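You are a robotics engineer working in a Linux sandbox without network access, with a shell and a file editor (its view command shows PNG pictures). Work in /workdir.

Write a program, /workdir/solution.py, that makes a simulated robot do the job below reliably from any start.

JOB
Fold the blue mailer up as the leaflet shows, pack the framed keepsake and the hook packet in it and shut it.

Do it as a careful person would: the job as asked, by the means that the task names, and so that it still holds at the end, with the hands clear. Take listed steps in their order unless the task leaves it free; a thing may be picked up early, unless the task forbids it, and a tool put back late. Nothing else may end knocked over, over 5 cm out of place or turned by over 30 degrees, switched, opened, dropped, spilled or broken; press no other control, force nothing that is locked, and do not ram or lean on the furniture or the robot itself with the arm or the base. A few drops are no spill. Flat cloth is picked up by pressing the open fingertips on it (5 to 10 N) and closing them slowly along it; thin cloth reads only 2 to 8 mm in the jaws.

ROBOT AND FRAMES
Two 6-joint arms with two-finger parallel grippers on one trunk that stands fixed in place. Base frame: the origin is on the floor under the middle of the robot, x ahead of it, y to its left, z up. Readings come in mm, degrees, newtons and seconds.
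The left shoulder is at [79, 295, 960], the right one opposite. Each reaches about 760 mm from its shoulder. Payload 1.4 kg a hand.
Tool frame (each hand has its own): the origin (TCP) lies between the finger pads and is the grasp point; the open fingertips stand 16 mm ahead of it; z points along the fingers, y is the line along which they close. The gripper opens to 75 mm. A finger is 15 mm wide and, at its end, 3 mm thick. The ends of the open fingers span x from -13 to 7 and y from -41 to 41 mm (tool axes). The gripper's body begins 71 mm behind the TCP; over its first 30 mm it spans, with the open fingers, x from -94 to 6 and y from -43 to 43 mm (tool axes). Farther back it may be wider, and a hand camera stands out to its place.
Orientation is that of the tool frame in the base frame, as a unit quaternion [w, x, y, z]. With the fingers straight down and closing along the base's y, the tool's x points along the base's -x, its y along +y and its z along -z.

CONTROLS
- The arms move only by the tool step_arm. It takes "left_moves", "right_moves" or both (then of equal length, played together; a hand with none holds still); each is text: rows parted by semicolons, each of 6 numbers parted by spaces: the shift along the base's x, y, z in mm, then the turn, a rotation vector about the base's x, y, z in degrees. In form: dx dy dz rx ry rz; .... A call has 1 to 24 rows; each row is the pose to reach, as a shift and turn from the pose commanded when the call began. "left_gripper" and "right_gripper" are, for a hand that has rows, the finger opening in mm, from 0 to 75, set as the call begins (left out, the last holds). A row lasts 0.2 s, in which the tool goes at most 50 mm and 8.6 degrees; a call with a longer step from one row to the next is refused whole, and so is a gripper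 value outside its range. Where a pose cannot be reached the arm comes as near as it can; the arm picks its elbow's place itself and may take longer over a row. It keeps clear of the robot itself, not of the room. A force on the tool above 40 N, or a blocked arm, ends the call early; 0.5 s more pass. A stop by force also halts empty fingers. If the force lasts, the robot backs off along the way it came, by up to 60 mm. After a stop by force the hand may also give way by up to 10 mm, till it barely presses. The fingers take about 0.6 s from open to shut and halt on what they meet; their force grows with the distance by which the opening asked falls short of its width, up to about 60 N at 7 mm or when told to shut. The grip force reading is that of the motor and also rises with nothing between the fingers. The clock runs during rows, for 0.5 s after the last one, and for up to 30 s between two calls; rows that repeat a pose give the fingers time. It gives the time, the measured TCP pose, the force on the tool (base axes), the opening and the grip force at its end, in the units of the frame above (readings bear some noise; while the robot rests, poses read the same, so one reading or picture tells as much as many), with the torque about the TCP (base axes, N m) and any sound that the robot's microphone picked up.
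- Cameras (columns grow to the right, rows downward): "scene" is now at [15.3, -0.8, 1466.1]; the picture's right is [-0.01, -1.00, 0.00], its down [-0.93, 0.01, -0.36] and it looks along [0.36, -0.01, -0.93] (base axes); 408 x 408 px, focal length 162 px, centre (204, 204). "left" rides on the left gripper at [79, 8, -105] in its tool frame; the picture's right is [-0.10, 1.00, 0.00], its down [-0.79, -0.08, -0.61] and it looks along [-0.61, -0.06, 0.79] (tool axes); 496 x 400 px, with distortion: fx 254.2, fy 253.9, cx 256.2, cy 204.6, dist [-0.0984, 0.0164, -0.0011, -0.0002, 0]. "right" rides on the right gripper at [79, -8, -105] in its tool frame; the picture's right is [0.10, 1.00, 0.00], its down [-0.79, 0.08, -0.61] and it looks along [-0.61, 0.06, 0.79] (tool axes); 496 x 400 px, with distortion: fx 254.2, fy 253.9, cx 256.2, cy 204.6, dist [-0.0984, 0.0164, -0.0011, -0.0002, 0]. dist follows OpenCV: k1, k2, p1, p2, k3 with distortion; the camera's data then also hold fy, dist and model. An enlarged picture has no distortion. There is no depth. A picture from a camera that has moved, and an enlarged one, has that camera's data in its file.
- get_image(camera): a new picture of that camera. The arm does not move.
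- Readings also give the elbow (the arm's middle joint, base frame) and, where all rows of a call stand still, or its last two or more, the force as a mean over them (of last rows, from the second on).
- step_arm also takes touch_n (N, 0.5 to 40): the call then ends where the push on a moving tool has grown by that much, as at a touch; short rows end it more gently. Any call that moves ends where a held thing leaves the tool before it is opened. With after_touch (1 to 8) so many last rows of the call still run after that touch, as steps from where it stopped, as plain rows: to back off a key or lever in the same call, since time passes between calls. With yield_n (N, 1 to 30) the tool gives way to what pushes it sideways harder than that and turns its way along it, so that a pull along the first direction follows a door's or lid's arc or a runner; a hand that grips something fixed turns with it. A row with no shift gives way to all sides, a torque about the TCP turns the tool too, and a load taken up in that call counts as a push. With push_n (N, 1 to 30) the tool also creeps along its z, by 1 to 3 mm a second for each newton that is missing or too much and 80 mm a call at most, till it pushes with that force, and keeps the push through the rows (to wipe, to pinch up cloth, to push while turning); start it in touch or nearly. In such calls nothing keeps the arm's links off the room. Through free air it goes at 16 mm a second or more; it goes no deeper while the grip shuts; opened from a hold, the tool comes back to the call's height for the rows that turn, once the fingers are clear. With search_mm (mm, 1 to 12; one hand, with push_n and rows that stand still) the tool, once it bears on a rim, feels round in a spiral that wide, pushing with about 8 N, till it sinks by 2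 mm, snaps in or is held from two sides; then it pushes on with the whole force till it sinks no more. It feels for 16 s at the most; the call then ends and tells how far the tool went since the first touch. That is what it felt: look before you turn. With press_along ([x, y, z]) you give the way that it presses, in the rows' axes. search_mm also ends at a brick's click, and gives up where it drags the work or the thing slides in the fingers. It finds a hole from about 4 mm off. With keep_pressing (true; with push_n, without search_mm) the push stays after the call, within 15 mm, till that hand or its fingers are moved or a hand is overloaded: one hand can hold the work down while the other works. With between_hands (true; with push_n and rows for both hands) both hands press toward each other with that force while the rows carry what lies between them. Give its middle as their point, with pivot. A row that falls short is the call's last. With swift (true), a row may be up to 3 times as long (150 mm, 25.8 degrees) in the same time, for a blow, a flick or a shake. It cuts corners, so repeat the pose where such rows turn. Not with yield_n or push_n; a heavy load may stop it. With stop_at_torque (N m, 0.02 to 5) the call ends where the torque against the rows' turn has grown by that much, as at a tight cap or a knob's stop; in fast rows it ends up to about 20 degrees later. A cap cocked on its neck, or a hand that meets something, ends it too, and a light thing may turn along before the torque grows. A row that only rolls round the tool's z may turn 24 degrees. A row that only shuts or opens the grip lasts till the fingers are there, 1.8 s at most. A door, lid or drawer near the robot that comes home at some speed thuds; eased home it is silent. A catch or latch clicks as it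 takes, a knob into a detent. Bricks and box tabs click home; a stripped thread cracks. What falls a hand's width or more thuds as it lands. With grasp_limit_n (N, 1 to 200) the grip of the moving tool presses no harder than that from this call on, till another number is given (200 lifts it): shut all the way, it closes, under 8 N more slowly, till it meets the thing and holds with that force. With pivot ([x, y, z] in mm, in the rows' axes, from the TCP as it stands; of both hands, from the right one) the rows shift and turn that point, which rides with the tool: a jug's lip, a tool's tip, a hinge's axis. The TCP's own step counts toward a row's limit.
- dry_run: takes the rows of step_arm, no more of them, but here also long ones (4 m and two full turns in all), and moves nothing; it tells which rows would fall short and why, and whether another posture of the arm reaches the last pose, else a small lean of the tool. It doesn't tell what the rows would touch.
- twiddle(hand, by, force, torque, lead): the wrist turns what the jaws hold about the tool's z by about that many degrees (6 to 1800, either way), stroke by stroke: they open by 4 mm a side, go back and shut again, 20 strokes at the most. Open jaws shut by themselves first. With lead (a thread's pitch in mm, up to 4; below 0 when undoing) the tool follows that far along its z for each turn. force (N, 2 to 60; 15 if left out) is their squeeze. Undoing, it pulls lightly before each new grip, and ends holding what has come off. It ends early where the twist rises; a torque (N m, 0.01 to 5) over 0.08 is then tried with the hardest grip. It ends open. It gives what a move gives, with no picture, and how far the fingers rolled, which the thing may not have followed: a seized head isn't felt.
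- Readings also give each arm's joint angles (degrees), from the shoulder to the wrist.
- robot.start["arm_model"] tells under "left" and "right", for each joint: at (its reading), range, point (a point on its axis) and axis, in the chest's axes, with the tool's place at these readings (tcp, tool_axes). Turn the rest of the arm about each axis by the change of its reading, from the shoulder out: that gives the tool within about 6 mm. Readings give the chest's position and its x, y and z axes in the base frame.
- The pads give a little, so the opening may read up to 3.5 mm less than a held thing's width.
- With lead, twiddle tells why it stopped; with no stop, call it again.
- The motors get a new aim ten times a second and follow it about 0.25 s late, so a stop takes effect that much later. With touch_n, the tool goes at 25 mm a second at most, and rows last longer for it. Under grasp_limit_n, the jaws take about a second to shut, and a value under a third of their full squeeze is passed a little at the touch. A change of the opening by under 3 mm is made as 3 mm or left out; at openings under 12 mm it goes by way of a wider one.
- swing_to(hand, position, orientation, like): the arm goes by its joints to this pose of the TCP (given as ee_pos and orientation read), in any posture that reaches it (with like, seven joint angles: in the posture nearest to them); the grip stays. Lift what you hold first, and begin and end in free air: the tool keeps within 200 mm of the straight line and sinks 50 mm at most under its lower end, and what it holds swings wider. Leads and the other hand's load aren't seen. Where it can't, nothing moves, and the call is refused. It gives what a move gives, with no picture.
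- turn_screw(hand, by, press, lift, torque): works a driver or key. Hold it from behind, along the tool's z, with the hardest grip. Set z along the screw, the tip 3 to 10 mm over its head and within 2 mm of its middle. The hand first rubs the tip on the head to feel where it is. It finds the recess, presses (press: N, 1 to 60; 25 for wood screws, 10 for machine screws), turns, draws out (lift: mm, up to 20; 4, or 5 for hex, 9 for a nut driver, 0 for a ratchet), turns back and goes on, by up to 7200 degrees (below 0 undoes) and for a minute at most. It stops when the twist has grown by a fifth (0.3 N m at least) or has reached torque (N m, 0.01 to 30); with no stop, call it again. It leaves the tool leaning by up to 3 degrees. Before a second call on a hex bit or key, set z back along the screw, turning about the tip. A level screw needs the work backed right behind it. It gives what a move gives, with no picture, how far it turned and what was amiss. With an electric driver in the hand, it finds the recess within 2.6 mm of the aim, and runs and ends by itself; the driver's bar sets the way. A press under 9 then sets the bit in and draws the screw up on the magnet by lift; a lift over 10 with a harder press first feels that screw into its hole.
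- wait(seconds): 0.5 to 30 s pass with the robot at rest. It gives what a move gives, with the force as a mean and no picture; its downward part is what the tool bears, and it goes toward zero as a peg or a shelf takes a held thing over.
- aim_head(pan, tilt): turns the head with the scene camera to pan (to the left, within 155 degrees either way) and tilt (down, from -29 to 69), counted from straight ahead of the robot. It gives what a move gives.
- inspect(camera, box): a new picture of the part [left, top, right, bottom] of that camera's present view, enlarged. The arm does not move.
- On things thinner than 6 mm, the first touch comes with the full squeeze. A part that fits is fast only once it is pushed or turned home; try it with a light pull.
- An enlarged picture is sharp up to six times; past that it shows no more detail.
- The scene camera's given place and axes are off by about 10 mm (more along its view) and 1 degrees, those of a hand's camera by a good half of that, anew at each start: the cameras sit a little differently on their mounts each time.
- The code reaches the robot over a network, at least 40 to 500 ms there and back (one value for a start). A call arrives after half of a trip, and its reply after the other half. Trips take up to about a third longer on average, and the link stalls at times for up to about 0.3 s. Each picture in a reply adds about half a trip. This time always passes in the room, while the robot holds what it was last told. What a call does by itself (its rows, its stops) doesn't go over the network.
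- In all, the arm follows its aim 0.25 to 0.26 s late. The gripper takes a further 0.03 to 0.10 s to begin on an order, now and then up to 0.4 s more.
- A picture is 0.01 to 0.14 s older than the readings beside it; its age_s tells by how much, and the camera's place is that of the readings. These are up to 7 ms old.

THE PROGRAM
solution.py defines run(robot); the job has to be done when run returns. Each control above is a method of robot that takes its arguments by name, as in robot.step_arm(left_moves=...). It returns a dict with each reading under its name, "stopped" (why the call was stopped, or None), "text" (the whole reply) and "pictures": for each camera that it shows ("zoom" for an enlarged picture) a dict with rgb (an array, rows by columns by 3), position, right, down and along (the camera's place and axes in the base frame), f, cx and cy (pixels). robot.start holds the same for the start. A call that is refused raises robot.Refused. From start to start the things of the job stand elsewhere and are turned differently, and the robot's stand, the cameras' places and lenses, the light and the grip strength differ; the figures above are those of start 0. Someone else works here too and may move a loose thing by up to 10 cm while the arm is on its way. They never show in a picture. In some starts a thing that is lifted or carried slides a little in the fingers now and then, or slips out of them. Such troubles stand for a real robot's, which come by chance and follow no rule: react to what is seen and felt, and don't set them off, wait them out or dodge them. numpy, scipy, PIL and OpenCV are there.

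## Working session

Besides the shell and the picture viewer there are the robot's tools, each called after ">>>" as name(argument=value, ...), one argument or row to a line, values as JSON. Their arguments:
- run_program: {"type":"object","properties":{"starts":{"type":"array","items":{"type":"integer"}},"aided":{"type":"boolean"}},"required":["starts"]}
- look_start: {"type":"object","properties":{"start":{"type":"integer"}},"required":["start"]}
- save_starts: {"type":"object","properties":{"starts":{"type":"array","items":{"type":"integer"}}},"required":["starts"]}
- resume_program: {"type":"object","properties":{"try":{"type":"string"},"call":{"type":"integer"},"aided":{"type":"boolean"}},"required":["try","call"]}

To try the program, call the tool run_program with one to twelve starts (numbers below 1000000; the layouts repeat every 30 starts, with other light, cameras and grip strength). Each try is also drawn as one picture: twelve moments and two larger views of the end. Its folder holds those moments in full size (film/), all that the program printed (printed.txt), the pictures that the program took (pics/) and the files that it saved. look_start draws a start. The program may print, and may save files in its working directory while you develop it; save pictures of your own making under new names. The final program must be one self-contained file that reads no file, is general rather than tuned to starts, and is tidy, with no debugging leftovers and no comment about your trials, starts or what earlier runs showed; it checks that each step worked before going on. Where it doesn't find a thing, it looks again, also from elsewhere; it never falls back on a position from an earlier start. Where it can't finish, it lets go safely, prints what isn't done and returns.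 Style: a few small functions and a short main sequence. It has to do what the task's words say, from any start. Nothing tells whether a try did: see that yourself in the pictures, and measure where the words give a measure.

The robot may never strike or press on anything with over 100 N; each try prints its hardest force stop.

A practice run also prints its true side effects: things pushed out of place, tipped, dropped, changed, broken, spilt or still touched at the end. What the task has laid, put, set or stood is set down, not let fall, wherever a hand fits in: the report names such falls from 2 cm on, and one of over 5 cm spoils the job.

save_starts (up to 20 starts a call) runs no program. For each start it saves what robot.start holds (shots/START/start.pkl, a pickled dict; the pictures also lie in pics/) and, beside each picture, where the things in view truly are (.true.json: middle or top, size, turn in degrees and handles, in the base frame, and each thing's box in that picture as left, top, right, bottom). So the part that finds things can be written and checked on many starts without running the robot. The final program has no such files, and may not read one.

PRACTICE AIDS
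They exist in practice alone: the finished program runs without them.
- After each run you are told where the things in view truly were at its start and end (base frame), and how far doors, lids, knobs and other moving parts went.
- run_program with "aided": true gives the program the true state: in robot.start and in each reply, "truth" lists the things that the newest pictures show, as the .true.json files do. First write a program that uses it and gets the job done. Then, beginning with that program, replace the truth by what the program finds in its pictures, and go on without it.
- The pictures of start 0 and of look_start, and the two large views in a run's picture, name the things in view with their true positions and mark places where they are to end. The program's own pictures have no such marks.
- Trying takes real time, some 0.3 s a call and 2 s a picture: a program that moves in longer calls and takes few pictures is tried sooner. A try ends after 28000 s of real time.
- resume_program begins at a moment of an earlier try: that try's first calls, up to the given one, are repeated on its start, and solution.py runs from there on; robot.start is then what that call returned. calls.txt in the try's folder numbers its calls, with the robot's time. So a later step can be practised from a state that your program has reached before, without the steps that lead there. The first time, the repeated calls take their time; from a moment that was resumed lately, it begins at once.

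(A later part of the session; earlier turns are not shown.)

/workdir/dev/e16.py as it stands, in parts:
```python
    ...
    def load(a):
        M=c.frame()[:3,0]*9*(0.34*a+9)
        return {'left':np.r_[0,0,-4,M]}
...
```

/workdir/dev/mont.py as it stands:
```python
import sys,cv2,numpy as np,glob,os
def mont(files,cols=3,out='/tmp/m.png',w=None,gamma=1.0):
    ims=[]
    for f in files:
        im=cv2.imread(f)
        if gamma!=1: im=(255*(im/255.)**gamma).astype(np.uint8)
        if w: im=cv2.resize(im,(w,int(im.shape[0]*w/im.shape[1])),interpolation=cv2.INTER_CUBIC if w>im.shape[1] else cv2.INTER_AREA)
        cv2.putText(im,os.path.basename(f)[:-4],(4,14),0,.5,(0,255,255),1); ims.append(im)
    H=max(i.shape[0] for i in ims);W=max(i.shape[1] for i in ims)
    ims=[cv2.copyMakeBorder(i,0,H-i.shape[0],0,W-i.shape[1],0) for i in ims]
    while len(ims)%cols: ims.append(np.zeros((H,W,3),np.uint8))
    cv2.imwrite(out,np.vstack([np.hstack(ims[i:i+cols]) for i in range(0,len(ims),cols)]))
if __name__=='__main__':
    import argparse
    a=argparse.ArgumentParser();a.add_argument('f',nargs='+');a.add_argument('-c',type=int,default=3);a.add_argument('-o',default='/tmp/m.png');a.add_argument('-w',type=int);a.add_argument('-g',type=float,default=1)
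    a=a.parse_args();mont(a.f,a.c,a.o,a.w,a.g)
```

```bash
cd /workdir/dev; cat p6.py p7.py; cat dev.py; cat e23.py; cat mk.sh last.sh
```

```text
# ---------------------------------------------------------------- folding

READY = np.array([0, 60, 90, 50, 90, 0.0])
OTHER = {'left': 'right', 'right': 'left'}


def aside(rig, side):
    """A tool pose well clear of the mailer, beside it."""
    s = SIDES[side]
    return tool(rig, (-10, 240 * s, 170), hand(0, -s * 25, 15))


def come(rig, *sides):
    """Swing hands to their places beside the mailer."""
    rig.swing(**{side: rig.arms[side].joints_for(aside(rig, side), READY) for side in sides})


def hold_floor(rig, side):
    come(rig, side)
    hold_down(rig, side, (-14, 42 * SIDES[side]), hand(-22 * SIDES[side], -6 * SIDES[side], 26), 25, 0)


def stand_back(rig, side):
    let_up(rig, side)
    rig.move(pace=40, **{side: aside(rig, side)})


def push_ear(rig, side, wall, peak):
    """Sweep an ear round with the shut fingers, far enough past square that it stays square."""
    s, t, name = SIDES[side], 1 if wall == 'back' else -1, f'{side} {wall} ear'
    postures = {'front': [(-80, -22, 33), (-80, -14, 45), (-80, 8, 46), (-80, 17, 44)],
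                'back': [(-8, 45, 6), (0, 48, 22), (0, 45, 36), (0, 33, 40)]}[wall]

    def at(angle, behind=4, outward=0, up=0):
        height = np.interp(angle, [0, 75, 145], [12, 31, 13])
        place = apply(panel_frames(np.eye(4), {**rig.angles, name: angle})[name], (t * (61.5 + height), s * 144, -behind))
        yaw, roll, pitch = (np.interp(angle, [0, 45, 90, 140], column) for column in zip(*postures))
        return tool(rig, place + (0, s * outward, up), hand(s * yaw, -s * roll, pitch))

    first = min(rig.angles.get(name, 0), 70) - 8
    come(rig, side)
    rig.move(grip={side: 0}, pace=40, **{side: at(first, 22, 70, 80)})
    rig.move(**{side: [at(first, 22, 50, 15), at(first, 18)]})
    load = panel_frames(rig.box, {**rig.angles, name: peak})[name][:3, 2]
    rig.move(pace=10, push={side: 1.3 * load}, **{side: [at(a) for a in np.linspace(first, peak, 9)]})
    rig.call('wait', seconds=8); show(rig, 'held', side)
    rig.move(**{side: [at(a) for a in (115, 85, 60)] + [at(60, 15, 40, 80)]})


def grab_front(rig):
    """Pinch the standing front wall with the left hand."""
    crease = Crease(rig, 'left', 'front', 38, 60, flip=True)
    angle = rig.angles['front']
    grasp = crease.tool(crease.edge(angle, 22), angle - 90, 15)
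    come(rig, 'left')
    crease.move([raised(grasp, 90), raised(grasp, 32)], 36, pace=40, grasp_limit_n=200)
    rig.settle('left', within=2)
    crease.move(grasp, pace=12)
    crease.move(grasp, 0, hold=3)
    return inv(rig.box) @ grasp


def let_go_front(rig):
    rig.move(grip={'left': 30}, hold=2)
    rig.move(left=[raised(rig.arms['left'].goal, 90), aside(rig, 'left')], pace=30)


def rolled(rig, edge, angle):
    """The mailer's pose when it is tipped sideways about the line v = edge."""
    return rig.box @ about(np.array([0, edge, 0.0]), (-np.sign(edge), 0, 0), angle)


def jaws(rig, side, place, lean, finger=0.0, u=-6, pitch=22):
    """The tool pose, leaning outward, with a point between the fingertips at a place (outward, up) beside the floor."""
    s = SIDES[side]
    return tool(rig, (u, s * place[0], place[1]), hand(0, -s * lean, pitch), TIP + (0, s * finger, 0))


def square_wall(rig, side, wall):
    """Nudge a wall that has sagged outward back upright."""
    s, t = SIDES[side], 1 if wall == 'back' else -1
    R = {'front': hand(-75 * s, 30 * s, 35), 'back': hand(8 * s, -62 * s, -10)}[wall]

    def at(out, v=86, z=42):
        return tool(rig, (t * (63 + out), s * v, z), R, CORNER if wall == 'back' else TIP)

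    come(rig, side)
    rig.move(grip={side: 0}, pace=30, **{side: [at(25, 200, 110), at(30, 130, 60), at(28)]})
    rig.move(pace=8, push={side: -t * rig.box[:3, 0]}, hold=2, **{side: at(1 if wall == 'back' else -3)}); show(rig, 'nudged', side)
    rig.move(pace=30, **{side: [at(25), at(28, 130, 60), at(25, 200, 110)]})


def on_chain(outer, bend, reach=48):
    """A point (outward, up) on the outside of the inner wall, with the outer wall and both top creases at these angles."""
    legs = ((61.1, outer), (6.7, outer + bend), (reach, outer + 2 * bend), (-2, outer + 2 * bend + 90))
    return np.array([103.2, CARD / 2]) + sum(length * np.array([cosd(a), sind(a)]) for length, a in legs)


def roll_side(rig, side):
    """Raise an outer wall, roll the inner wall over the ears and squeeze until its tabs are in their slots."""
    def go(way, opening=None, **options):
        rig.move(grip=None if opening is None else {side: opening}, **{side: way}, **options)

    come(rig, side)
    go(jaws(rig, side, (262, 70), 45), 0, pace=40, grasp_limit_n=200)
    go([jaws(rig, side, (250, 22), 45), jaws(rig, side, (217, 18), 45)])
    go([jaws(rig, side, on_chain(a, bend), 45 + a / 5, -2) for a, bend in ((22, 0), (36, 2), (50, 4), (62, 8), (72, 14))], pace=12)
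    for opening in (20, 40, 62):
        go(jaws(rig, side, on_chain(72, 14), 60, -opening / 2 - 2), opening, rows=2)
    for outer, bend, height in ((80, 24, 50), (85, 35, 48), (88, 47, 46), (90, 58, 40), (90, 70, 29)):
        lower = np.array([105 + height * cosd(outer), height])
        out, down = lower - on_chain(outer, bend)
        opening = np.hypot(out, down)
        go(jaws(rig, side, lower, np.degrees(np.arctan2(-down, out)), opening / 2), opening, pace=10, rows=3)
    go(jaws(rig, side, (105, 22), 0, 13), 26, pace=10, rows=3, push={side: (0, 0, -3)})
    before, astride = rig.clicks, jaws(rig, side, (100, 25), 0)
    for squeeze in (12, 16, 20):
        go(astride, 0, hold=6, grasp_limit_n=45)
        go(astride, 14, hold=3, grasp_limit_n=200)
        go(astride, 0, hold=6, grasp_limit_n=squeeze)
        for force in (8, 14, 19, 24):
            if rig.clicks < before + 2:
                go(raised(astride, -4), push={side: (0, 0, -force)}, hold=2)
        go(astride, 20, rows=3, grasp_limit_n=200)
        if rig.clicks >= before + 2:
            break
    go([jaws(rig, side, (100, 85), 0), aside(rig, side)])
    return rig.clicks >= before + 2

# ---------------------------------------------------------------- packing

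GOODS = {'framed keepsake': {'size': (88, 58), 'slot': (4, 32)}, 'hook packet': {'size': (70, 44), 'slot': (2, -39)}}
PICK_PITCH = 27


def reach_cost(arm, T):
    """How badly a pose suits an arm: what it would miss by, and how near the wrist is to its limits."""
    q = arm.joints_for(T, READY)
    return 10 * sum(gap(arm.true(q), T)) - min(np.minimum(q - arm.low, arm.high - q)[3:].min(), 40)


def grasp_pose(rig, place, bottom):
    """The right hand's pose for taking a thing across its width; place is x, y and the direction of its length."""
    poses = [pose(R, (*place[:2], bottom + 6) - R @ TIP) for yaw in (0, 180) for R in [hand(place[2] + yaw, 0, PICK_PITCH)]]
    return min(poses, key=lambda T: sum(reach_cost(rig.arms['right'], raised(T, h)) for h in (0, 100)))


def put_in(rig, name, place, bottom):
    arm, width = rig.arms['right'], GOODS[name]['size'][1]
    grasp = grasp_pose(rig, place, bottom)
    rig.move(grip={'right': 75}, grasp_limit_n=200)
    rig.swing(right=arm.joints_for(raised(grasp, 110), READY))
    rig.move(right=raised(grasp, 32))
    rig.settle('right')
    rig.move(right=grasp, pace=10, hold=1)
    rig.move(grip={'right': 0}, grasp_limit_n=18, hold=6); show(rig, 'gripped', 'right')
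    R = hand(0, 0, PICK_PITCH)
    down = tool(rig, (*GOODS[name]['slot'], CARD + 6), R)
    rig.move(right=raised(grasp, 95), carrying=True)
    rig.swing(right=arm.joints_for(tool(rig, (-15, -210, 105), R), READY), pace=5)
    rig.move(right=[tool(rig, (-8, GOODS[name]['slot'][1], 100), R), raised(down, 70), raised(down, 20)], carrying=True)
    rig.settle('right', within=2)
    rig.move(right=raised(down, -2), pace=6, hold=1, carrying=True); show(rig, 'down', 'right')
    rig.move(grip={'right': width + 9}, grasp_limit_n=200, hold=2)
    rig.move(right=[raised(down, 30), tool(rig, (-12, GOODS[name]['slot'][1], 100), R), aside(rig, 'right')])


# ---------------------------------------------------------------- shutting

def on_panel(rig, name, point, **angles):
    """A point of the flat blank, where it now is in the mailer's frame."""
    return apply(panel_frames(np.eye(4), {**rig.angles, **angles})[name], point)


def fold_wing(rig, side, peak=155):
    """While the other hand pinches the lid, sweep a wing round with one finger and squeeze it toward the lid."""
    s, other = SIDES[side], OTHER[side]
    pinch = tool(rig, on_panel(rig, 'lid', (229, -s * 25, 0)), hand(90 * s, 0, 20))
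    beside = pose(p=rig.box[:3, 1] * -s * 150) @ raised(pinch, 25)
    rig.move(grip={other: 60, side: 50}, grasp_limit_n=200)
    rig.swing(**{other: rig.arms[other].joints_for(beside, READY)})
    rig.move(**{other: [raised(pinch, 25), pinch]})
    rig.settle(other, within=2)
    rig.move(grip={other: 0}, hold=3)

    def at(angle, opening, outward=0):
        place = on_panel(rig, f'{side} wing', (192, s * 134, -CARD / 2), **{f'{side} wing': angle})
        return tool(rig, place + (0, s * outward, 0), hand(-90 * s, 0, 62), (-8, s * opening / 2, 16))

    def clear(outward):
        return at(-35, 50, outward)

    rig.swing(**{side: rig.arms[side].joints_for(raised(clear(90), 30), READY)})
    rig.move(**{side: clear(8)})
    rig.move(pace=10, push={side: -s * 1.5 * rig.box[:3, 1]}, **{side: [at(a, 50) for a in (0, 25, 50, 75, 100)]})
    for angle in (120, 135, peak):
        opening = 42 * sind(angle) + CARD
        rig.move(grip={side: opening}, pace=10, rows=2, push={side: -s * 1.5 * rig.box[:3, 1]}, **{side: at(angle, opening)})
    rig.call('wait', seconds=10); show(rig, 'held', side, other)
    rig.move(grip={side: 62}, **{side: [at(120, 62), at(80, 66)]})
    rig.move(**{side: at(80, 66, 90)})
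    rig.move(grip={other: 50}, hold=2)
    rig.move(**{other: [raised(pinch, 25), beside]})


def hold_rim(rig):
    """Pin the mailer by the top of its right wall."""
    on_rim = tool(rig, (-12, -100.5, 64), hand(0, 35, 22))
    come(rig, 'right')
    rig.move(right=[raised(on_rim, 60), raised(on_rim, 10)], grip={'right': 0, 'left': 0}, grasp_limit_n=200)
    rig.settle('right')
    rig.move(right=on_rim, pace=5, push={'right': (0, 0, -4)})
    rig.move(right=on_rim, rows=4, push={'right': (0, 0, -22)})


def on_tuck(rig, lid, tuck, reach, off=0):
    """The left hand's pose with its shut fingers against the tuck flap's outer face, `reach` mm from the crease."""
    place = on_panel(rig, 'tuck', (242.5 + reach, 0, -3 - off), lid=lid, tuck=tuck)
    corner = (np.interp(lid + tuck, [110, 140], [5, -7]), 0, 16)
    return tool(rig, place, hand(-35, 0, np.interp(tuck, [45, 105], [28, 50])), corner)


def bend_tuck(rig, stages, reach, forces):
    """Push the tuck flap through (lid, tuck) angles, with forces square to its face."""
    normals = [panel_frames(rig.box, {**rig.angles, 'lid': lid, 'tuck': tuck})['tuck'][:3, 2] for lid, tuck in stages]
    rig.force_through('left', [on_tuck(rig, *stage, reach) for stage in stages], np.c_[forces] * normals, most=6, pace=10)


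def crease_tuck(rig):
    """Lower the lid and bend the tuck flap down over the front wall, so that both creases keep a set."""
    behind = on_tuck(rig, 0, 0, 36, 30)
    rig.swing(left=rig.arms['left'].joints_for(pose(p=rig.box[:3, 1] * 170) @ raised(behind, 20), READY))
    rig.move(left=behind)
    rig.move(left=[on_tuck(rig, *stage, 40) for stage in ((0, 0), (20, 3), (40, 7), (60, 10))], pace=12)
    bend_tuck(rig, [(75, 12), (86, 14), (87, 30), (86, 48), (83, 64), (78, 78), (75, 84), (75, 84)], 43, [1.5, 2, 2.5, 3, 3.5, 4, 4, 4])
    rig.call('wait', seconds=6); show(rig, 'held', 'left')
    rig.move(left=[on_tuck(rig, *stage, 43, off) for stage, off in (((70, 60), 0), ((58, 45), 5), ((50, 35), 30))])


def tuck_in(rig):
    """Bend the tuck flap in behind the front wall and lower the lid until the flap is caught."""
    lid, tuck = rig.angles['lid'], rig.angles['tuck']
    rig.move(left=[on_tuck(rig, lid, tuck, 35, 30), on_tuck(rig, lid, tuck, 35, 8)])
    rig.settle('left', within=2)
    bend_tuck(rig, [(lid, tuck + 8), (56, 68), (53, 84), (50, 100), (50, 112), (50, 114), (58, 114), (66, 112), (72, 109), (74, 108)],
              35, [1, 2, 3, 3.5, 4, 4, 4, 4, 4, 4])
    rig.move(left=[on_tuck(rig, 72, 100, 32, 12), raised(on_tuck(rig, 72, 100, 32, 20), 60)])


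def press_lid(rig):
    def on_lid(lid, off=0):
        return tool(rig, on_panel(rig, 'lid', (226, 0, -CARD / 2 - off), lid=lid), hand(-35, 0, 25), CORNER)

    rig.move(left=[on_lid(68, 25), on_lid(78), on_lid(90)], pace=8)
    rig.move(left=on_lid(90), push={'left': (0, 0, -12)}, rows=3)
    rig.call('wait', seconds=12); show(rig, 'pressed', 'left')
    rig.move(left=on_lid(90, 60))

# ======== development aids
import pickle, sys, time, os
np.set_printoptions(precision=1, suppress=True, linewidth=170)
class Tee:
    def __init__(s): s.f = open('out.txt', 'w')
    def write(s, x): s.f.write(x); s.f.flush()
    def flush(s): pass
NAMES = {'front wall': 'front', 'back wall': 'back', 'lid': 'lid', 'tuck flap': 'tuck'}
for _s in SIDES:
    NAMES.update({f'{_s} {a}': f'{_s} {b}' for a, b in (('front ear', 'front ear'), ('back ear', 'back ear'), ('outer wall', 'outer'), ('wall top', 'rim'), ('inner wall', 'inner'), ('lid wing', 'wing'))})
SHORT = {n: {'front': 'F', 'back': 'B', 'lid': 'L', 'tuck': 'T'}.get(n) or ''.join(w[0] for w in n.split()) for n in NAMES.values()}
class Dev:
    shown = {}; trace = (); states = {}; head = None
    n = 0; true = {}; truebox = None; things = {}; log = []; fresh = set(); views = []
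_call = Rig.call
def dcall(self, name, **kw):
    r = _call(self, name, **kw); Dev.n += 1
    if r.get('sound') or r.get('sounds'): print('   SOUND', Dev.n, r.get('sound') or r.get('sounds'))
    if r.get('stopped'): print('   STOP', Dev.n, r['stopped'])
    elif name == 'step_arm':
        extra = [l for l in r['text'].split('\n') if l and not l.startswith(('t:', 'left_', 'right_', 'chest', 'head pan', 'left joints allow', 'right joints allow', 'stops so far'))]
        if extra: print('   NOTE', Dev.n, ' | '.join(extra)[:250])
    if r.get('truth'):
        Dev.fresh = set(); A = []; Q = []
        for t in r['truth']:
            n = t['name'].replace('blue mailer ', ''); Dev.things[n] = t
            if n in NAMES:
                Dev.true[NAMES[n]] = t['now']; Dev.fresh.add(NAMES[n])
        m = Dev.things.get('blue mailer')
        if m: Dev.truebox = flat_pose(*m['centre'][:2], m['yaw'] + 90)
    Dev.log.append((Dev.n, name, kw, {k: v for k, v in r.items() if k != 'pictures'}, {s: (a.q.copy(), a.command.copy(), a.goal.copy()) for s, a in self.arms.items()}))
    Dev.states[Dev.n] = pickle.dumps(({k: v for k, v in self.__dict__.items() if k not in ('robot', 'arms', 'reading', 'head_view')}, {s: a.__dict__ for s, a in self.arms.items()}, Dev.n, Dev.true, Dev.things))
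    Dev.head = self.head_view
    return r
Rig.call = dcall
def place_of(T): return np.r_[T[:2, 3], np.degrees(np.arctan2(T[1, 0], T[0, 0]))]
def show(rig, tag='', *sides):
    m = Dev.things.get('blue mailer')
    s = '#%d %s | ' % (Dev.n, tag)
    if m:
        d = place_of(inv(rig.box) @ Dev.truebox @ getattr(rig, 'gauge', np.eye(4)))
        if np.abs(d).max() > 1.5: s += 'd(%d %d %d) ' % tuple(np.round(d))
        if m['tilt'] or m['centre'][2] > 742: s += 'tilt %d z %d ' % (m['tilt'], m['centre'][2] - 741)
        s += ' '.join('%s=%d%s' % (SHORT[n], round(a), '' if n in Dev.fresh else '?') for n in PANELS for a in [Dev.true.get(n, 0)] if abs(a - Dev.shown.get(n, 0)) >= 1.5 or (tag == '' and abs(a) >= 1.5))
        Dev.shown.update({n: a for n, a in Dev.true.items() if abs(a - Dev.shown.get(n, 0)) >= 1.5})
    for h in sides:
        a = rig.arms[h]; Bi = inv(rig.box)
        s += ' | %s %s e%s F%s o%.0f' % (h[0], apply(Bi @ a.true(), TIP), apply(Bi @ a.true(), TIP) - apply(Bi @ a.goal, TIP), np.round(Bi[:3, :3] @ rig.reading[h + '_ft_force']).astype(int), a.opening)
        if np.abs(a.push[:3]).max() > .5: s += ' p%s' % np.round(Bi[:3, :3] @ a.push[:3]).astype(int)
    print(s)
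def snap(rig, name, cam='scene', at=(30, 0, 30), radius=190):
    v = head_view(rig, apply(rig.box, at), radius) if cam == 'scene' else hand_view(rig, cam)
    cv2.imwrite(name + '.png', v.rgb[:, :, ::-1])
    pickle.dump((v.__dict__, rig.box, dict(Dev.true), Dev.truebox, {s: (a.true(), a.opening, a.q) for s, a in rig.arms.items()}), open(name + '.pkl', 'wb'))
    return v
def checkpoint(rig, name):
    rig.call('wait', seconds=0.5)
    st = {k: v for k, v in rig.__dict__.items() if k not in ('robot', 'arms', 'reading')}
    pickle.dump((st, {s: a.__dict__ for s, a in rig.arms.items()}, Dev.n, Dev.true, Dev.things), open(f'ck_{name}.pkl', 'wb'))
    print('== checkpoint', name, 'call', Dev.n, 't', rig.reading['t'])
def restore(robot, path, call=None):
    if call is None: st, arms, Dev.n, Dev.true, Dev.things = pickle.load(open('/workdir/runs/' + path, 'rb'))
    else:
        Dev.states, head = pickle.load(open('/workdir/runs/' + path + '/states.pkl', 'rb')); Dev.states = {k: v for k, v in Dev.states.items() if k <= call}
        st, arms, Dev.n, Dev.true, Dev.things = pickle.loads(Dev.states[call]); st['head_view'] = head
    rig = Rig.__new__(Rig); rig.clicks = 0; rig.__dict__.update(st); rig.robot = robot; rig.reading = robot.start; rig.arms = {}
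    for s, d in arms.items():
        a = Arm.__new__(Arm); a.__dict__.update(d); rig.arms[s] = a; a.__dict__.setdefault('trail', {1: FRICTION.copy(), -1: FRICTION.copy()})
    m = Dev.things.get('blue mailer')
    if m: Dev.truebox = flat_pose(*m['centre'][:2], m['yaw'] + 90)
    return rig
def run(robot):
    sys.stdout = Tee(); t = time.time()
    try: main(robot)
    except Exception:
        import traceback; traceback.print_exc(file=sys.stdout)
    finally:
        pickle.dump(Dev.log, open('log.pkl', 'wb')); pickle.dump((Dev.states, Dev.head), open('states.pkl', 'wb')); print('real %.0f s' % (time.time() - t))
_move = Rig.move
def dmove(self, *a, **kw):
    r = _move(self, *a, **kw)
    if Dev.trace: show(self, '.', *Dev.trace)
    return r
Rig.move = dmove
def sync(rig):
    if not hasattr(rig, 'gauge'): rig.gauge = inv(Dev.truebox) @ rig.box
    rig.box = Dev.truebox @ rig.gauge
    rig.angles.update({n: a for n, a in Dev.true.items()})
def main(robot):
    rig=restore(robot,'032_start6',361); sync(rig); Dev.shown=dict(Dev.true)
    hold_rim(rig); Dev.trace=('left',); crease_tuck(rig); rig.call('wait',seconds=1); sync(rig); print('checkpoint',Dev.n, rig.angles['lid'], rig.angles['tuck'])
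    tuck_in(rig); print('checkpoint',Dev.n); press_lid(rig); Dev.trace=(); stand_back(rig,'right'); park(rig); rig.call('wait',seconds=10); snap(rig,'s3'); show(rig)
#!/bin/bash
cd /workdir/dev; cat p[0-9].py dev.py "$@" > ../solution.py; python3 -m py_compile ../solution.py
#!/bin/bash
# print out.txt of the newest run(s)
cd /workdir/runs; n=$(ls -d * | tail -1 | cut -d_ -f1); for d in ${n}_*; do echo "--- $d"; cat $d/out.txt; done; ln -sfn /workdir/runs/$(ls -d * | tail -1) /workdir/dev/last
```

```bash
cd /workdir/dev; cat e15.py; echo ------; cat e16.py; echo ------; cat e17.py; echo -----; cat e20.py; echo ----; cat e22.py; echo; cat last/out.txt; ls last last/film
```

```text
def ear_tool(F,beta,r0,d0,s):
    z=-np.array([sind(beta),s*cosd(beta),0]); x=np.array([-cosd(beta),s*sind(beta),0])
    return F@pose(np.array([x,np.cross(z,x),z]).T,(61.5+r0,s*(100+d0),0))
def main(robot):
    rig=restore(robot,'009_start6/ck_cal.pkl'); sync(rig); Dev.trace=('left',)
    c=Crease(rig,'left','front',45,60,flip=True)
    print('prise',c.prise(25,25,18,(10,30,48))); sync(rig); rest=rig.angles['front']
    c.move(c.tool(c.edge(rest)+(8,25),0,25,35),70)
    Dev.trace=('right',)
    hold_down(rig,'right',(25,-50),hand(35,0,20)); sync(rig)
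    Dev.trace=('left',)
    depth=22
    at=lambda a,dx=0:c.tool(c.edge(a)+(dx,-depth),0,25,35)
    def force(a,k=1):
        F=c.frame()[:3,:3]@(0,-sind(a),cosd(a))*0.009*(0.45*a)/0.06*k
        return {'left':F}
    c.move([at(rest,8),at(rest,-2)],pace=10)
    for a in (45,65,88): c.move(at(a,-3),push=force(a),pace=6)
    print('checkpoint',Dev.n)
    for o in (45,20): c.move(c.tool(c.edge(88)+(0,-depth),0,25,o/2),o,push=force(88),rows=2)
    Q=lambda a:c.tool(c.edge(a,depth),a-90,25)
    c.move(Q(90),0,push=force(88,.7),grasp_limit_n=60,hold=4)
    for a in (110,130,148): c.move(Q(a),push=force(a,.6),pace=12)
    snap(rig,'s0'); rig.call('wait',seconds=9); show(rig,'held','left','right')
    c.move([Q(120),Q(90)],pace=25)
    Dev.trace=('right',)
    let_up(rig,'right'); sync(rig); print('checkpoint',Dev.n)
    # tilt
    hinge=lambda psi:rig.box@about(np.array([-61.5,0,0]),(0,-1,0),psi)
    grasp=inv(rig.box)@rig.arms['left'].goal
    def E(psi,th,ph,out=0): return ear_tool(panel_frames(hinge(psi),{'back':th,'right back ear':ph})['right back ear'],24,40,32,-1)@pose(p=(0,0,-out))
    Dev.trace=('left','right')
    rig.move(left=hinge(25)@grasp,right=raised(E(25,0,15,90),40),grip={'right':60},pace=30)
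    rig.move(right=E(22,0,15,60)); rig.settle('right'); snap(rig,'s1')
    rig.move(right=E(22,0,15),pace=12)
    rig.move(right=E(22,0,15),grip={'right':0},grasp_limit_n=60,hold=5); snap(rig,'s2')
    print('checkpoint',Dev.n)
    rig.move(grip={'left':30},grasp_limit_n=200,hold=2); rig.move(left=raised(rig.arms['left'].goal,90)); park(rig,'left')
    Dev.trace=('right',)
    for k in ((22,25,15),(20,50,8),(20,75,0),(15,100,-8),(10,125,-15),(8,148,-18)):
        rig.move(right=E(*k),pace=12,push={'right':(0,0,-k[1]/35)})
    snap(rig,'s3'); rig.call('wait',seconds=9); show(rig,'held','right')
    rig.move(right=[E(8,120,-12),E(6,90,0)],pace=20)
    rig.move(grip={'right':30},grasp_limit_n=200,hold=2)
    rig.move(right=E(6,90,0,70)); rig.move(right=raised(rig.arms['right'].goal,80)); snap(rig,'s4'); print(Dev.n)
------
def ear_tool(F,beta,r0,d0,s):
    z=-np.array([sind(beta),s*cosd(beta),0]); x=np.array([-cosd(beta),s*sind(beta),0])
    return F@pose(np.array([x,np.cross(z,x),z]).T,(61.5+r0,s*(100+d0),0))
def main(robot):
    rig=restore(robot,'022_start6',93); sync(rig); Dev.trace=('left',)
    c=Crease(rig,'left','front',45,60,flip=True)
    depth=14
    Q=lambda a:c.tool(c.edge(a,depth),a-90,25)
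    def load(a):
        M=c.frame()[:3,0]*9*(0.34*a+9)
        return {'left':np.r_[0,0,-4,M]}
    c.move(Q(90),push=load(90))
    let_up(rig,'right'); park(rig,'right')
    for a in (110,130,148): c.move(Q(a),push=load(a),pace=12)
    snap(rig,'s0'); rig.call('wait',seconds=9); show(rig,'held','left')
    c.move([Q(120),Q(86)],pace=25)
    sync(rig); print('checkpoint',Dev.n)
    # tilt
    hinge=lambda psi:rig.box@about(np.array([-61.5,0,0]),(0,-1,0),psi)
    grasp=inv(rig.box)@rig.arms['left'].goal
    def E(psi,th,ph,out=0): return ear_tool(panel_frames(hinge(psi),{'back':th,'right back ear':ph})['right back ear'],24,40,32,-1)@pose(p=(0,0,-out))
    Dev.trace=('left','right')
    rig.move(left=hinge(30)@grasp,right=raised(E(22,0,15,90),40),grip={'right':60},pace=30)
    rig.move(right=E(22,0,15,60)); rig.settle('right'); snap(rig,'s1')
    rig.move(right=E(22,0,15),pace=12)
    rig.move(right=E(22,0,15),grip={'right':0},grasp_limit_n=60,hold=5); snap(rig,'s2')
    print('checkpoint',Dev.n)
    rig.move(grip={'left':30},grasp_limit_n=200,hold=2); rig.move(left=raised(rig.arms['left'].goal,90)); park(rig,'left')
    Dev.trace=('right',)
    for k in ((22,25,15),(20,50,8),(20,75,0),(15,100,-8),(10,125,-15),(8,148,-18)):
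        M=9*(0.34*k[1]+9)
        rig.move(right=E(*k),pace=12,push={'right':np.r_[0,0,-M/123,-rig.box[:3,1]*M]})
    snap(rig,'s3'); rig.call('wait',seconds=9); show(rig,'held','right')
    rig.move(right=[E(8,120,-12),E(6,90,0)],pace=20)
    rig.move(grip={'right':30},grasp_limit_n=200,hold=2)
    rig.move(right=E(6,90,0,70)); rig.move(right=raised(rig.arms['right'].goal,80)); snap(rig,'s4'); print(Dev.n)
------
def ear_tool(F,beta,r0,d0,s):
    z=-np.array([sind(beta),s*cosd(beta),0]); x=np.array([-cosd(beta),s*sind(beta),0])
    return F@pose(np.array([x,np.cross(z,x),z]).T,(61.5+r0,s*(100+d0),0))
def main(robot):
    rig=restore(robot,'023_start6',103); sync(rig)
    hinge=lambda psi:rig.box@about(np.array([-61.5,0,0]),(0,-1,0),psi)
    rolled=rig.box@about(np.array([0,164,0]),(-1,0,0),13)
    grasp=inv(rig.box)@rig.arms['left'].true()
    def E(b,th,ph,out=0): return ear_tool(panel_frames(b,{'back':th,'right back ear':ph})['right back ear'],24,40,32,-1)@pose(p=(0,0,-out))
    Dev.trace=('left','right')
    rig.move(left=rolled@grasp,right=raised(E(rolled,0,18,90),40),grip={'right':66},pace=30)
    print([(n,Dev.things[n]['centre']) for n in ('right back ear','right lid wing','right inner wall','back wall')], apply(panel_frames(rolled,{})['right back ear'],(90,-127,0)))
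    rig.move(right=E(rolled,0,18,60)); rig.settle('right'); snap(rig,'s1')
    rig.move(right=E(rolled,0,18),pace=12)
    rig.move(right=E(rolled,0,18),grip={'right':0},grasp_limit_n=60,hold=5); snap(rig,'s2')
    print('checkpoint',Dev.n)
    rig.move(grip={'left':30},grasp_limit_n=200,hold=2); rig.move(left=raised(rig.arms['left'].goal,90)); park(rig,'left')
    Dev.trace=('right',)
    for k in ((22,10,25),(22,25,18),(20,50,8),(20,75,0),(15,100,-8),(10,125,-15),(8,146,-18)):
        M=4*(0.34*k[1]+9)
        rig.move(right=E(hinge(k[0]),*k[1:]),pace=12,push={'right':np.r_[0,0,-M/123,-rig.box[:3,1]*M]})
    snap(rig,'s3'); rig.call('wait',seconds=9); show(rig,'held','right')
    rig.move(right=[E(hinge(8),120,-12),E(hinge(6),88,0)],pace=20)
    rig.move(grip={'right':30},grasp_limit_n=200,hold=2)
    rig.move(right=E(hinge(6),88,0,70)); rig.move(right=raised(rig.arms['right'].goal,80)); snap(rig,'s4'); print(Dev.n)
-----
def main(robot):
    rig=restore(robot,'024_start6',130); sync(rig)
    rig.angles={'front':82,'back':84}; rig.move(right=raised(rig.arms['right'].goal,30))
    for side in ('right','left'):
        o=OTHER[side]; Dev.trace=()
        hold_floor(rig,o)
        for wall in ('back','front'): push_ear(rig,side,wall,146); show(rig,'after')
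        stand_back(rig,o)
    park(rig); snap(rig,'s0'); sync(rig); print('checkpoint',Dev.n)
    g=grab_front(rig)
    for e in (-103,103):
        rig.move(left=[rolled(rig,e,a)@g for a in (15,30,45)],push={'left':(0,0,-2)})
        rig.call('wait',seconds=5); show(rig,'held','left')
        rig.move(left=[rolled(rig,e,a)@g for a in (30,15,0)])
    let_go_front(rig); show(rig); sync(rig); print('checkpoint',Dev.n)
    hold_floor(rig,'left'); [square_wall(rig,'right',w) for w in ('back','front')]; show(rig); print('checkpoint',Dev.n); Dev.trace=('right',); roll_side(rig,'right'); Dev.trace=(); stand_back(rig,'left'); park(rig); snap(rig,'s1');print(Dev.n)
----
def main(robot):
    rig=restore(robot,'031_start6',232); sync(rig)
    stand_back(rig,'left'); hold_floor(rig,'right'); print('left side',roll_side(rig,'left')); show(rig); stand_back(rig,'right'); park(rig); snap(rig,'s0'); sync(rig); show(rig); print('checkpoint',Dev.n)
    for n,turn in (('framed keepsake',90),('hook packet',0)):
        t=Dev.things[n]; put_in(rig,n,(*t['centre'][:2],t['yaw']+turn),746); t=Dev.things[n]; print(apply(inv(rig.box),t['centre']),t['yaw'])
    park(rig); snap(rig,'s1'); sync(rig); show(rig); print('checkpoint',Dev.n)
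    for side in ('right','left'):
        Dev.trace=(side,) if side=='right' else (); fold_wing(rig,side); Dev.trace=(); park(rig); snap(rig,'s2'); sync(rig); show(rig)
    print('checkpoint',Dev.n)
    Dev.trace=('left',); close_lid(rig); Dev.trace=(); park(rig); snap(rig,'s3'); show(rig)

#371 . |  | l [ 97.1  -3.4 220.2] e[-2.1 -0.4 -1. ] F[-9  5 -4] o0
#372 . | L=58 T=4 lw=88 rw=89 | l [-66.6  -3.4 142.4] e[ 7.8 -0.3  0.4] F[ 6 -1  0] o0
#373 . | L=73 | l [-85.9  -3.8 104.2] e[ 6.7 -0.8  2.4] F[2 0 4] o0 p[ 0  0 -1]
#374 . | L=87 | l [-96.4  -1.2  68. ] e[ 0.3  1.8 -1.3] F[1 1 3] o0 p[-1  0 -2]
#375 . | T=14 | l [-95.   -0.5  57.1] e[0.6 1.2 3.5] F[-1  1  9] o0 p[ 0  0 -2]
#376 . | T=35 | l [-89.2  -0.3  45.1] e[ 4.6 -2.1  3.6] F[-3  0 10] o0 p[ 2 -1 -4]
#377 . | F=91 T=43 | l [-85.5  -0.   41.9] e[ 2.  -2.8  2.5] F[-1 -2  6] o0 p[ 2 -1 -4]
#378 . |  | l [-84.5   0.5  41.7] e[-4.7 -2.2 -4. ] F[-1 -3  3] o0 p[ 3 -1 -4]
#379 . |  | l [-83.7   1.   42.3] e[-7.6 -1.5 -8.2] F[-1 -6 -1] o0 p[ 3  0 -2]
#380 . | d(3 1 -1) T=41 | l [-81.4   3.4  45.6] e[-5.3  0.9 -5. ] F[-2 -4 -2] o0 p[2 2 2]
#381 held | d(3 1 -1)  | l [-81.2   3.7  45.7] e[-5.   1.1 -4.9] F[-2 -4 -1] o0 p[2 2 2]
#382 . | d(3 1 -1) L=56 T=22 | l [-62.4  -7.9 180.1] e[ 3.3 -4.8  0.9] F[ 0 -2 -3] o0
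checkpoint 383 55.7 21.9
#384 . |  | l [-68.1  -2.2 150. ] e[-0.7  0.8  1. ] F[0 0 3] o0
#386 . |  | l [-72.3  -1.4 134.9] e[-2.2  1.6 -1.5] F[-2  0  3] o0 p[ 0  0 -1]
#387 . | L=70 | l [-69.6  -0.6 105.5] e[ 0.5 -0.4 -5.1] F[ 4 -4 -1] o0 p[ 1  0 -2]
#388 . |  | l [-58.1   0.6 108.1] e[ 6.9 -1.5  2.2] F[ 3 -5 -1] o0 p[1 1 1]
#389 . | L=68 | l [-45.2   1.2 110.2] e[10.3 -1.   5.7] F[ 2 -2  2] o0 p[0 2 3]
#390 . | L=65 | l [-36.1  -0.2 113.3] e[12.8 -2.4 12.4] F[ 0 -1  4] o0 p[0 2 3]
#391 . | L=68 | l [-38.5  -0.2 108.6] e[ 9.2 -2.4  8.1] F[-1 -1  3] o0 p[-1  2  2]
#392 . | L=77 | l [-44.9   2.7  91.6] e[7.8 0.5 6.2] F[0 0 4] o0 p[-1  2  2]
#393 . | L=86 | l [-49.3   3.   74.2] e[7.3 0.8 4.3] F[0 0 4] o0 p[-1  1  2]
#394 . | L=88 | l [-46.9  -1.6  69.8] e[12.2 -3.8 11.8] F[1 2 6] o0 p[-2  1  2]
#395 . |  | l [-44.9  -5.9  69.2] e[14.8 -8.1 15.2] F[1 1 8] o0 p[-2  1  1]
#396 . | L=63 | l [-79.1   0.7 124. ] e[ 5.1 -1.6 -0.3] F[ 2  1 -4] o0
checkpoint 396
#397 . | L=86 | l [-31.2  -5.9  69.9] e[ 7.3 -2.8  5.2] F[0 1 4] o0
#398 . | T=18 | l [-34.4  -4.2  65.7] e[ 4.1 -1.1  1. ] F[ 3 -1 12] o0 p[  0   0 -12]
#399 pressed |  | l [-34.5  -3.9  65.6] e[ 4.  -0.8  0.9] F[ 2  0 12] o0 p[  0   0 -12]
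#400 . | L=58 | l [-33.8  -3.2 126.2] e[ 5.6 -0.1  1.5] F[ 0  0 -2] o0
#406  | d(1 2 0) F=91? B=91? L=58? T=18 lfe=90 lbe=90 lo=90 lr=81 li=98 lw=88 rfe=90? rbe=90? ro=90? rr=81? ri=99? rw=88?
real 147 s
last:
calls.txt
film
film.png
log.pkl
out.txt
pics
printed.txt
s3.pkl
s3.png
solution.py
states.pkl

last/film:
00_494s.png
01_521s.png
02_550s.png
03_581s.png
04_613s.png
05_646s.png
06_646s.png
07_681s.png
08_727s.png
09_766s.png
10_807s.png
11_840s.png
```

```bash
cd /workdir; ls start0/pics; ls runs; cat dev/geo.py; cat dev/search.py; cat /tmp/t5.py; cat dev/lib.py
```

```text
000_left.json
000_left.png
000_right.json
000_right.png
000_scene.json
000_scene.png
003_start9
004_start9
005_start6
006_start24
007_start10
008_start10
008_start21
008_start6
009_start6
010_start6
011_start6
012_start6
013_start6
014_start6
015_start6
016_start6
017_start6
018_start6
019_start6
020_start6
021_start6
022_start6
023_start6
024_start6
025_start6
026_start6
027_start6
028_start6
029_start6
030_start6
031_start6
032_start6
033_start6
exec(open('/workdir/dev/lib.py').read())
def _hull_pts(tip, base, z0, z1, step=4):
    out=[]
    for t in np.linspace(0,1,int(abs(z1-z0)/step)+2):
        x0,x1,y0,y1=(1-t)*np.array(tip)+t*np.array(base); z=z0+t*(z1-z0)
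        xs=np.linspace(x0,x1,int((x1-x0)/step)+2); ys=np.linspace(y0,y1,int(abs(y1-y0)/step)+2)
        out+= [(x,y,z) for x in xs for y in (y0,y1)]+[(x,y,z) for x in (x0,x1) for y in ys]
    return np.array(out)
_F=_hull_pts((-8,7,0,3),(-85,6,0,28),16,-66)
_BODY=_hull_pts((-94,6,-43,43),(-94,6,-43,43),-71,-101,6)
_MOT=np.array([(-44+30*cosd(a),30*sind(a),z) for a in range(0,360,15) for z in range(-105,-195,-8)])
def hand_parts(o,side):
    s=SIDES[side]; cam=np.array((87,8*s,-115.))
    sph=np.array([(cosd(a)*cosd(b),sind(a)*cosd(b),sind(b)) for a in range(0,360,30) for b in range(-75,90,30)])
    f=np.vstack([_F+(0,o/2,0),(_F+(0,o/2,0))*(1,-1,1)])
    return {'tip':f[f[:,2]>-14],'finger':f[f[:,2]<=-14],'body':_BODY,'motor':_MOT,'cam':np.vstack([cam+18*sph,np.linspace((-20,0,-150),cam,25)])}
def arm_parts(arm,q):
    T,p,ax=arm.chain(q); sph=np.array([(cosd(a)*cosd(b),sind(a)*cosd(b),sind(b)) for a in range(0,360,30) for b in range(-75,90,30)])
    return {'wrist':np.vstack([p[3]+42*sph,p[4]+42*sph]),'fore':np.vstack([c+32*sph for c in np.linspace(p[2],p[3],12)])}
def poly_dist(P,outline):
    A=np.array(outline,float); B=np.roll(A,-1,0); d=B-A
    t=np.clip(((P[:,None,:2]-A)*d).sum(2)/(d*d).sum(1),0,1)
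    e=np.linalg.norm(P[:,None,:2]-A-t[...,None]*d,axis=2).min(1)
    x,y=P[:,0,None],P[:,1,None]
    ins=(((A[:,1]>y)!=(B[:,1]>y))&(x<A[:,0]+(y-A[:,1])*d[:,0]/np.where(d[:,1]==0,1e-9,d[:,1]))).sum(1)%2==1
    thru=ins&(np.abs(P[:,2])<3.5)
    return np.where(thru,-e,np.hypot(np.where(ins,0,e),P[:,2])-1.4)
def clearance(arm,T,q,o,box,angles,ignore=(),others=None):
    parts={k:apply(T,v) for k,v in hand_parts(o,arm.side).items()}; parts.update(arm_parts(arm,q))
    out=[]; fr=panel_frames(box,angles)
    for k,P in parts.items():
        out.append((P[:,2].min()-TABLE,k,'table'))
        for n,F in fr.items():
            if (k,n) in ignore or (k in('tip','finger') and n in ignore): continue
            L=apply(inv(F),P)
            if np.abs(L[:,2]).min()>30: continue
            out.append((poly_dist(L,PANELS[n][3]).min(),k,SHORT.get(n,n)))
        for n,Q in (others or {}).items():
            from scipy.spatial import cKDTree
            out.append((cKDTree(Q).query(P)[0].min(),k,n))
    return sorted(out),parts
def check(arm,T,o,box,angles,ignore=(),tag='',q0=None,n=3,others=None,quiet=False):
    q=arm.joints_for(T,arm.q if q0 is None else q0); arm.q=q; A=arm.true(q); d,a=gap(A,T)
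    c,parts=clearance(arm,A,q,o,box,angles,ignore,others)
    if not quiet: print('%-14s q%s miss %.0fmm %.0fdeg |'%(tag,np.round(q).astype(int),d,a),', '.join('%s-%s %.0f'%(k,m,x) for x,k,m in c[:n] if x<25))
    return np.vstack(list(parts.values()))
S6=start(6)
def arms(): 
    A={s:Arm(S6,s) for s in SIDES}
    for a in A.values(): a.q=np.array([0,60,90,50,90,0.])
    return A
from scipy.spatial import cKDTree
class Dry(Rig):
    """runs step functions without a robot; prints the worst clearances and misses of each move"""
    def __init__(s, box, angles, ignore=(), limit=12):
        s.arms=arms(); s.box=flat_pose(*box); s.angles=dict(angles); s.ignore=ignore; s.limit=limit; s.tag=''; s.n=0; s.cloud={}
        for side,a in s.arms.items(): a.q=np.array([-40.0,10,105,60,90,-20]); a.goal=a.command=a.true(); a.opening=75
        s.reading={'t':0}; s.clicks=0
    def call(s,name,**kw): return {}
    def settle(s,*a,**k): pass
    def send(s,commands,**o):
        s.n+=1
        for side in commands:
            if side+'_gripper' in o: s.arms[side].opening=o[side+'_gripper']
        worst={}; miss=(0,0)
        for i in range(len(next(iter(commands.values())))):
            for side in commands:
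                a=s.arms[side]; path=a.dry_path
                if i>=len(path): continue
                T=path[i]; a.q=a.joints_for(T); A=a.true(); miss=np.maximum(miss,gap(A,T))
                c,parts=clearance(a,A,a.q,a.opening,s.box,s.angles,s.ignore,{'other':v for k,v in s.cloud.items() if k!=side})
                P=s.cloud[side]=np.vstack(list(parts.values()))
                for k,Q in parts.items():
                    if k!='fore': c.append((np.hypot(np.maximum(Q[:,0]-152,0),np.maximum(np.abs(Q[:,2]-885)-15,0)).min()-15,k,'plate'))
                    low=Q[apply(inv(s.box),Q)[:,1]<-290]
                    if len(low): c.append((low[:,2].min()-TABLE-23,k,'goods'))
                for x,k,m in c:
                    if m=='other': x-=25
                    key=side[0]+'.'+k+'-'+m; worst[key]=min(worst.get(key,99),x)
        bad=sorted((x,k) for k,x in worst.items() if x<s.limit and not k.endswith('tip-table'))
        if bad or miss[0]>2 or miss[1]>4:
            fr=sys._getframe()
            while fr.f_code.co_name in ('send','move','dmove','swing'): fr=fr.f_back
            print('  %s:%d'%(fr.f_code.co_name,s.n),'miss %.0fmm %.0fdeg'%tuple(miss) if miss[0]>2 or miss[1]>4 else '',', '.join('%s %.0f'%(k,x) for x,k in bad[:5]),' '.join(str(np.round(s.arms[h].q).astype(int)) for h in commands if miss[1]>4))
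        return True
    def swing(s,pace=7,**targets):
        for side,q in targets.items():
            a=s.arms[side]; a.dry_path=[a.true(a.q+(q-a.q)*t) for t in np.linspace(0,1,12)]; a.goal=a.true(q)
        s.send({side:s.arms[side].dry_path for side in targets})
        for side,q in targets.items(): s.arms[side].q=q
def _cmds(self,path,push): self.dry_path=list(path); return list(path)
Arm.commands=_cmds
def show(*a,**k): pass
def snap(*a,**k): pass
CORNERS=((395,40,0),(435,180,0),(395,180,0),(435,40,0))
exec(open('/workdir/dev/geo.py').read())
import itertools
def sparse(o,side):
    P=hand_parts(o,side); out={}
    for k,Q in P.items():
        st=3 if k=='tip' else 7
        _,i=np.unique(np.round(Q/st),axis=0,return_index=True); out[k]=Q[i]
    return out
_SP={}
def clear(T,o,side,states,skip=(),cap=25):
    """T in the box frame; states: list of angle dicts; returns {(part,panel):clearance}"""
    if (o,side) not in _SP: _SP[o,side]=sparse(o,side)
    res={}
    for k,Q in _SP[o,side].items():
        P=apply(T,Q)
        if k!='tip': res[k,'table']=P[:,2].min()
        for fr in states:
            for n,F in fr.items():
                if (k,n) in skip: continue
                L=apply(F,P); A=np.array(PANELS[n][3]); lo,hi=A.min(0)-cap,A.max(0)+cap
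                m=(np.abs(L[:,2])<cap)&(L[:,:2]>lo).all(1)&(L[:,:2]<hi).all(1)
                if m.any(): res[k,n]=min(res.get((k,n),99),poly_dist(L[m],PANELS[n][3]).min())
    return res
def frames(angles): return {n:inv(F) for n,F in panel_frames(np.eye(4),angles).items()}
_A=arms()
def reach(T,side,corners=CORNERS):
    """worst orientation miss over the working poses, least joint margin"""
    a=_A[side]; worst=0; margin=99; qs=[]
    for b in corners:
        G=flat_pose(*b)@T; q=a.nominal_joints(G,np.array([0,60,90,50,90,0.]),margin=3.0); d,an=gap(a.chain(q)[0],G)
        worst=max(worst,an+d); margin=min(margin,np.minimum(q-a.low,a.high-q)[3:].min()); qs.append(q)
        if worst>6: break
    return worst,margin,qs
def local(place,R,point=TIP): return pose(R,np.asarray(place,float)-R@point)
exec(open('/workdir/dev/geo.py').read())
BUILT={'front':88,'back':88,**{f'{s} {n}':90 for s in SIDES for n in ('front ear','back ear','outer','rim','inner')}}
for b in CORNERS:
  rig=Dry(b,BUILT,limit=8); print(b)
  if b in CORNERS[:2]:
    put_in(rig,'framed keepsake',(372,-333,48),746); put_in(rig,'hook packet',(447,-260,129),746)
  for side in ('right','left'):
    rig.ignore=('lid','tuck',f'{side} wing'); fold_wing(rig,side); rig.angles[f'{side} wing']=90; park(rig)
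  rig.angles['lid']=84; rig.angles['tuck']=90;rig.ignore=('lid','tuck'); close_lid(rig)
import glob
exec(''.join(open(f).read() for f in sorted(glob.glob('/workdir/dev/p[0-9].py')))+open('/workdir/dev/dev.py').read())
def start(s): return pickle.load(open(f'/workdir/shots/{s%30}/start.pkl','rb'))
```

```bash
cd /workdir/dev; python3 mont.py last/film/0[3-9]*.png last/film/1*.png -c 3 -w 520; ls /workdir/shots/6 /workdir/shots/6/pics; ls /workdir/runs/003_start9 /workdir/runs/004_start9; python3 - <<E
import pickle
l=pickle.load(open('/workdir/dev/last/log.pkl','rb'))
for t in l[-1][3]['truth']: print(t)
E
```

```text
/workdir/shots/6:
pics
start.pkl

/workdir/shots/6/pics:
000_left.json
000_left.png
000_left.true.json
000_right.json
000_right.png
000_right.true.json
000_scene.json
000_scene.png
000_scene.true.json
/workdir/runs/003_start9:
blank.png
calls.txt
film
film.png
goods.png
leaf.png
pics
printed.txt
s.png
solution.py

/workdir/runs/004_start9:
bl0.pkl
bl0.png
bl1.pkl
bl1.png
bl2.pkl
bl2.png
bl3.pkl
bl3.png
calls.txt
film
film.png
g0_0.pkl
g0_0.png
g0_75.pkl
g0_75.png
g1_0.pkl
g1_0.png
g1_75.pkl
g1_75.png
g2_0.pkl
g2_0.png
g2_75.pkl
g2_75.png
goods.pkl
goods.png
h0.pkl
h0.png
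h0z.pkl
h0z.png
hg0.pkl
hg0.png
hg75.pkl
hg75.png
leaf.pkl
leaf.png
log.pkl
pics
printed.txt
solution.py
{'name': 'blue mailer', 'centre': [410.0, 67.0, 741.0], 'size': [206.0, 123.0, 3.0], 'yaw': -94.0, 'tilt': 0, 'foot_top_z': [740.0, 743.0]}
{'name': 'framed keepsake', 'centre': [420.0, 95.0, 751.0], 'size': [58.0, 88.0, 17.0], 'yaw': 90.0, 'tilt': 0, 'foot_top_z': [743.0, 760.0]}
{'name': 'blue mailer inside', 'top': [414.0, 66.0, 743.0], 'size': [162.0, 96.0], 'yaw': -94.0}
{'name': 'hook packet', 'centre': [404.0, 24.0, 751.0], 'size': [70.0, 44.0, 17.0], 'yaw': 178.0, 'tilt': 0, 'foot_top_z': [743.0, 760.0]}
{'name': 'goods board', 'centre': [404.0, -302.0, 743.0], 'size': [140.0, 200.0, 6.0], 'yaw': 134.0, 'tilt': 0, 'foot_top_z': [740.0, 746.0]}
{'name': 'blue mailer left front ear', 'centre': [383.0, 169.0, 770.0], 'handles': [[405.0, 167.0, 766.0]], 'moves': 'turns', 'axis': [-0.01, 0.0, -1.0], 'pivot': [356.0, 170.0, 773.0], 'now': 89.6, 'shut_open': [90.0, 0.0]}
{'name': 'blue mailer left wall top', 'centre': [417.0, 167.0, 803.0], 'moves': 'turns', 'axis': [1.0, -0.07, 0.0], 'pivot': [417.0, 170.0, 803.0], 'now': 81.4, 'shut_open': [90.0, 0.0]}
{'name': 'blue mailer left lid wing', 'centre': [412.0, 159.0, 814.0], 'handles': [[390.0, 162.0, 802.0]], 'moves': 'turns', 'axis': [-0.86, 0.06, 0.51], 'pivot': [426.0, 158.0, 832.0], 'now': 88.2, 'shut_open': [90.0, 0.0]}
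{'name': 'blue mailer left outer wall', 'centre': [417.0, 170.0, 772.0], 'moves': 'turns', 'axis': [1.0, -0.07, 0.0], 'pivot': [417.0, 170.0, 741.0], 'now': 89.6, 'shut_open': [90.0, 0.0]}
{'name': 'blue mailer left inner wall', 'centre': [417.0, 163.0, 774.0], 'handles': [[417.0, 162.0, 751.0]], 'moves': 'turns', 'axis': [1.0, -0.07, 0.0], 'pivot': [417.0, 163.0, 804.0], 'now': 97.9, 'shut_open': [90.0, 0.0]}
{'name': 'blue mailer left back ear', 'centre': [450.0, 164.0, 770.0], 'handles': [[428.0, 166.0, 766.0]], 'moves': 'turns', 'axis': [-0.02, 0.0, 1.0], 'pivot': [478.0, 162.0, 773.0], 'now': 89.6, 'shut_open': [90.0, 0.0]}
{'name': 'blue mailer tuck flap', 'centre': [341.0, 71.0, 869.0], 'handles': [[322.0, 73.0, 873.0]], 'moves': 'turns', 'axis': [-0.07, -1.0, 0.0], 'pivot': [367.0, 70.0, 863.0], 'now': 17.9, 'shut_open': [90.0, 0.0]}
```

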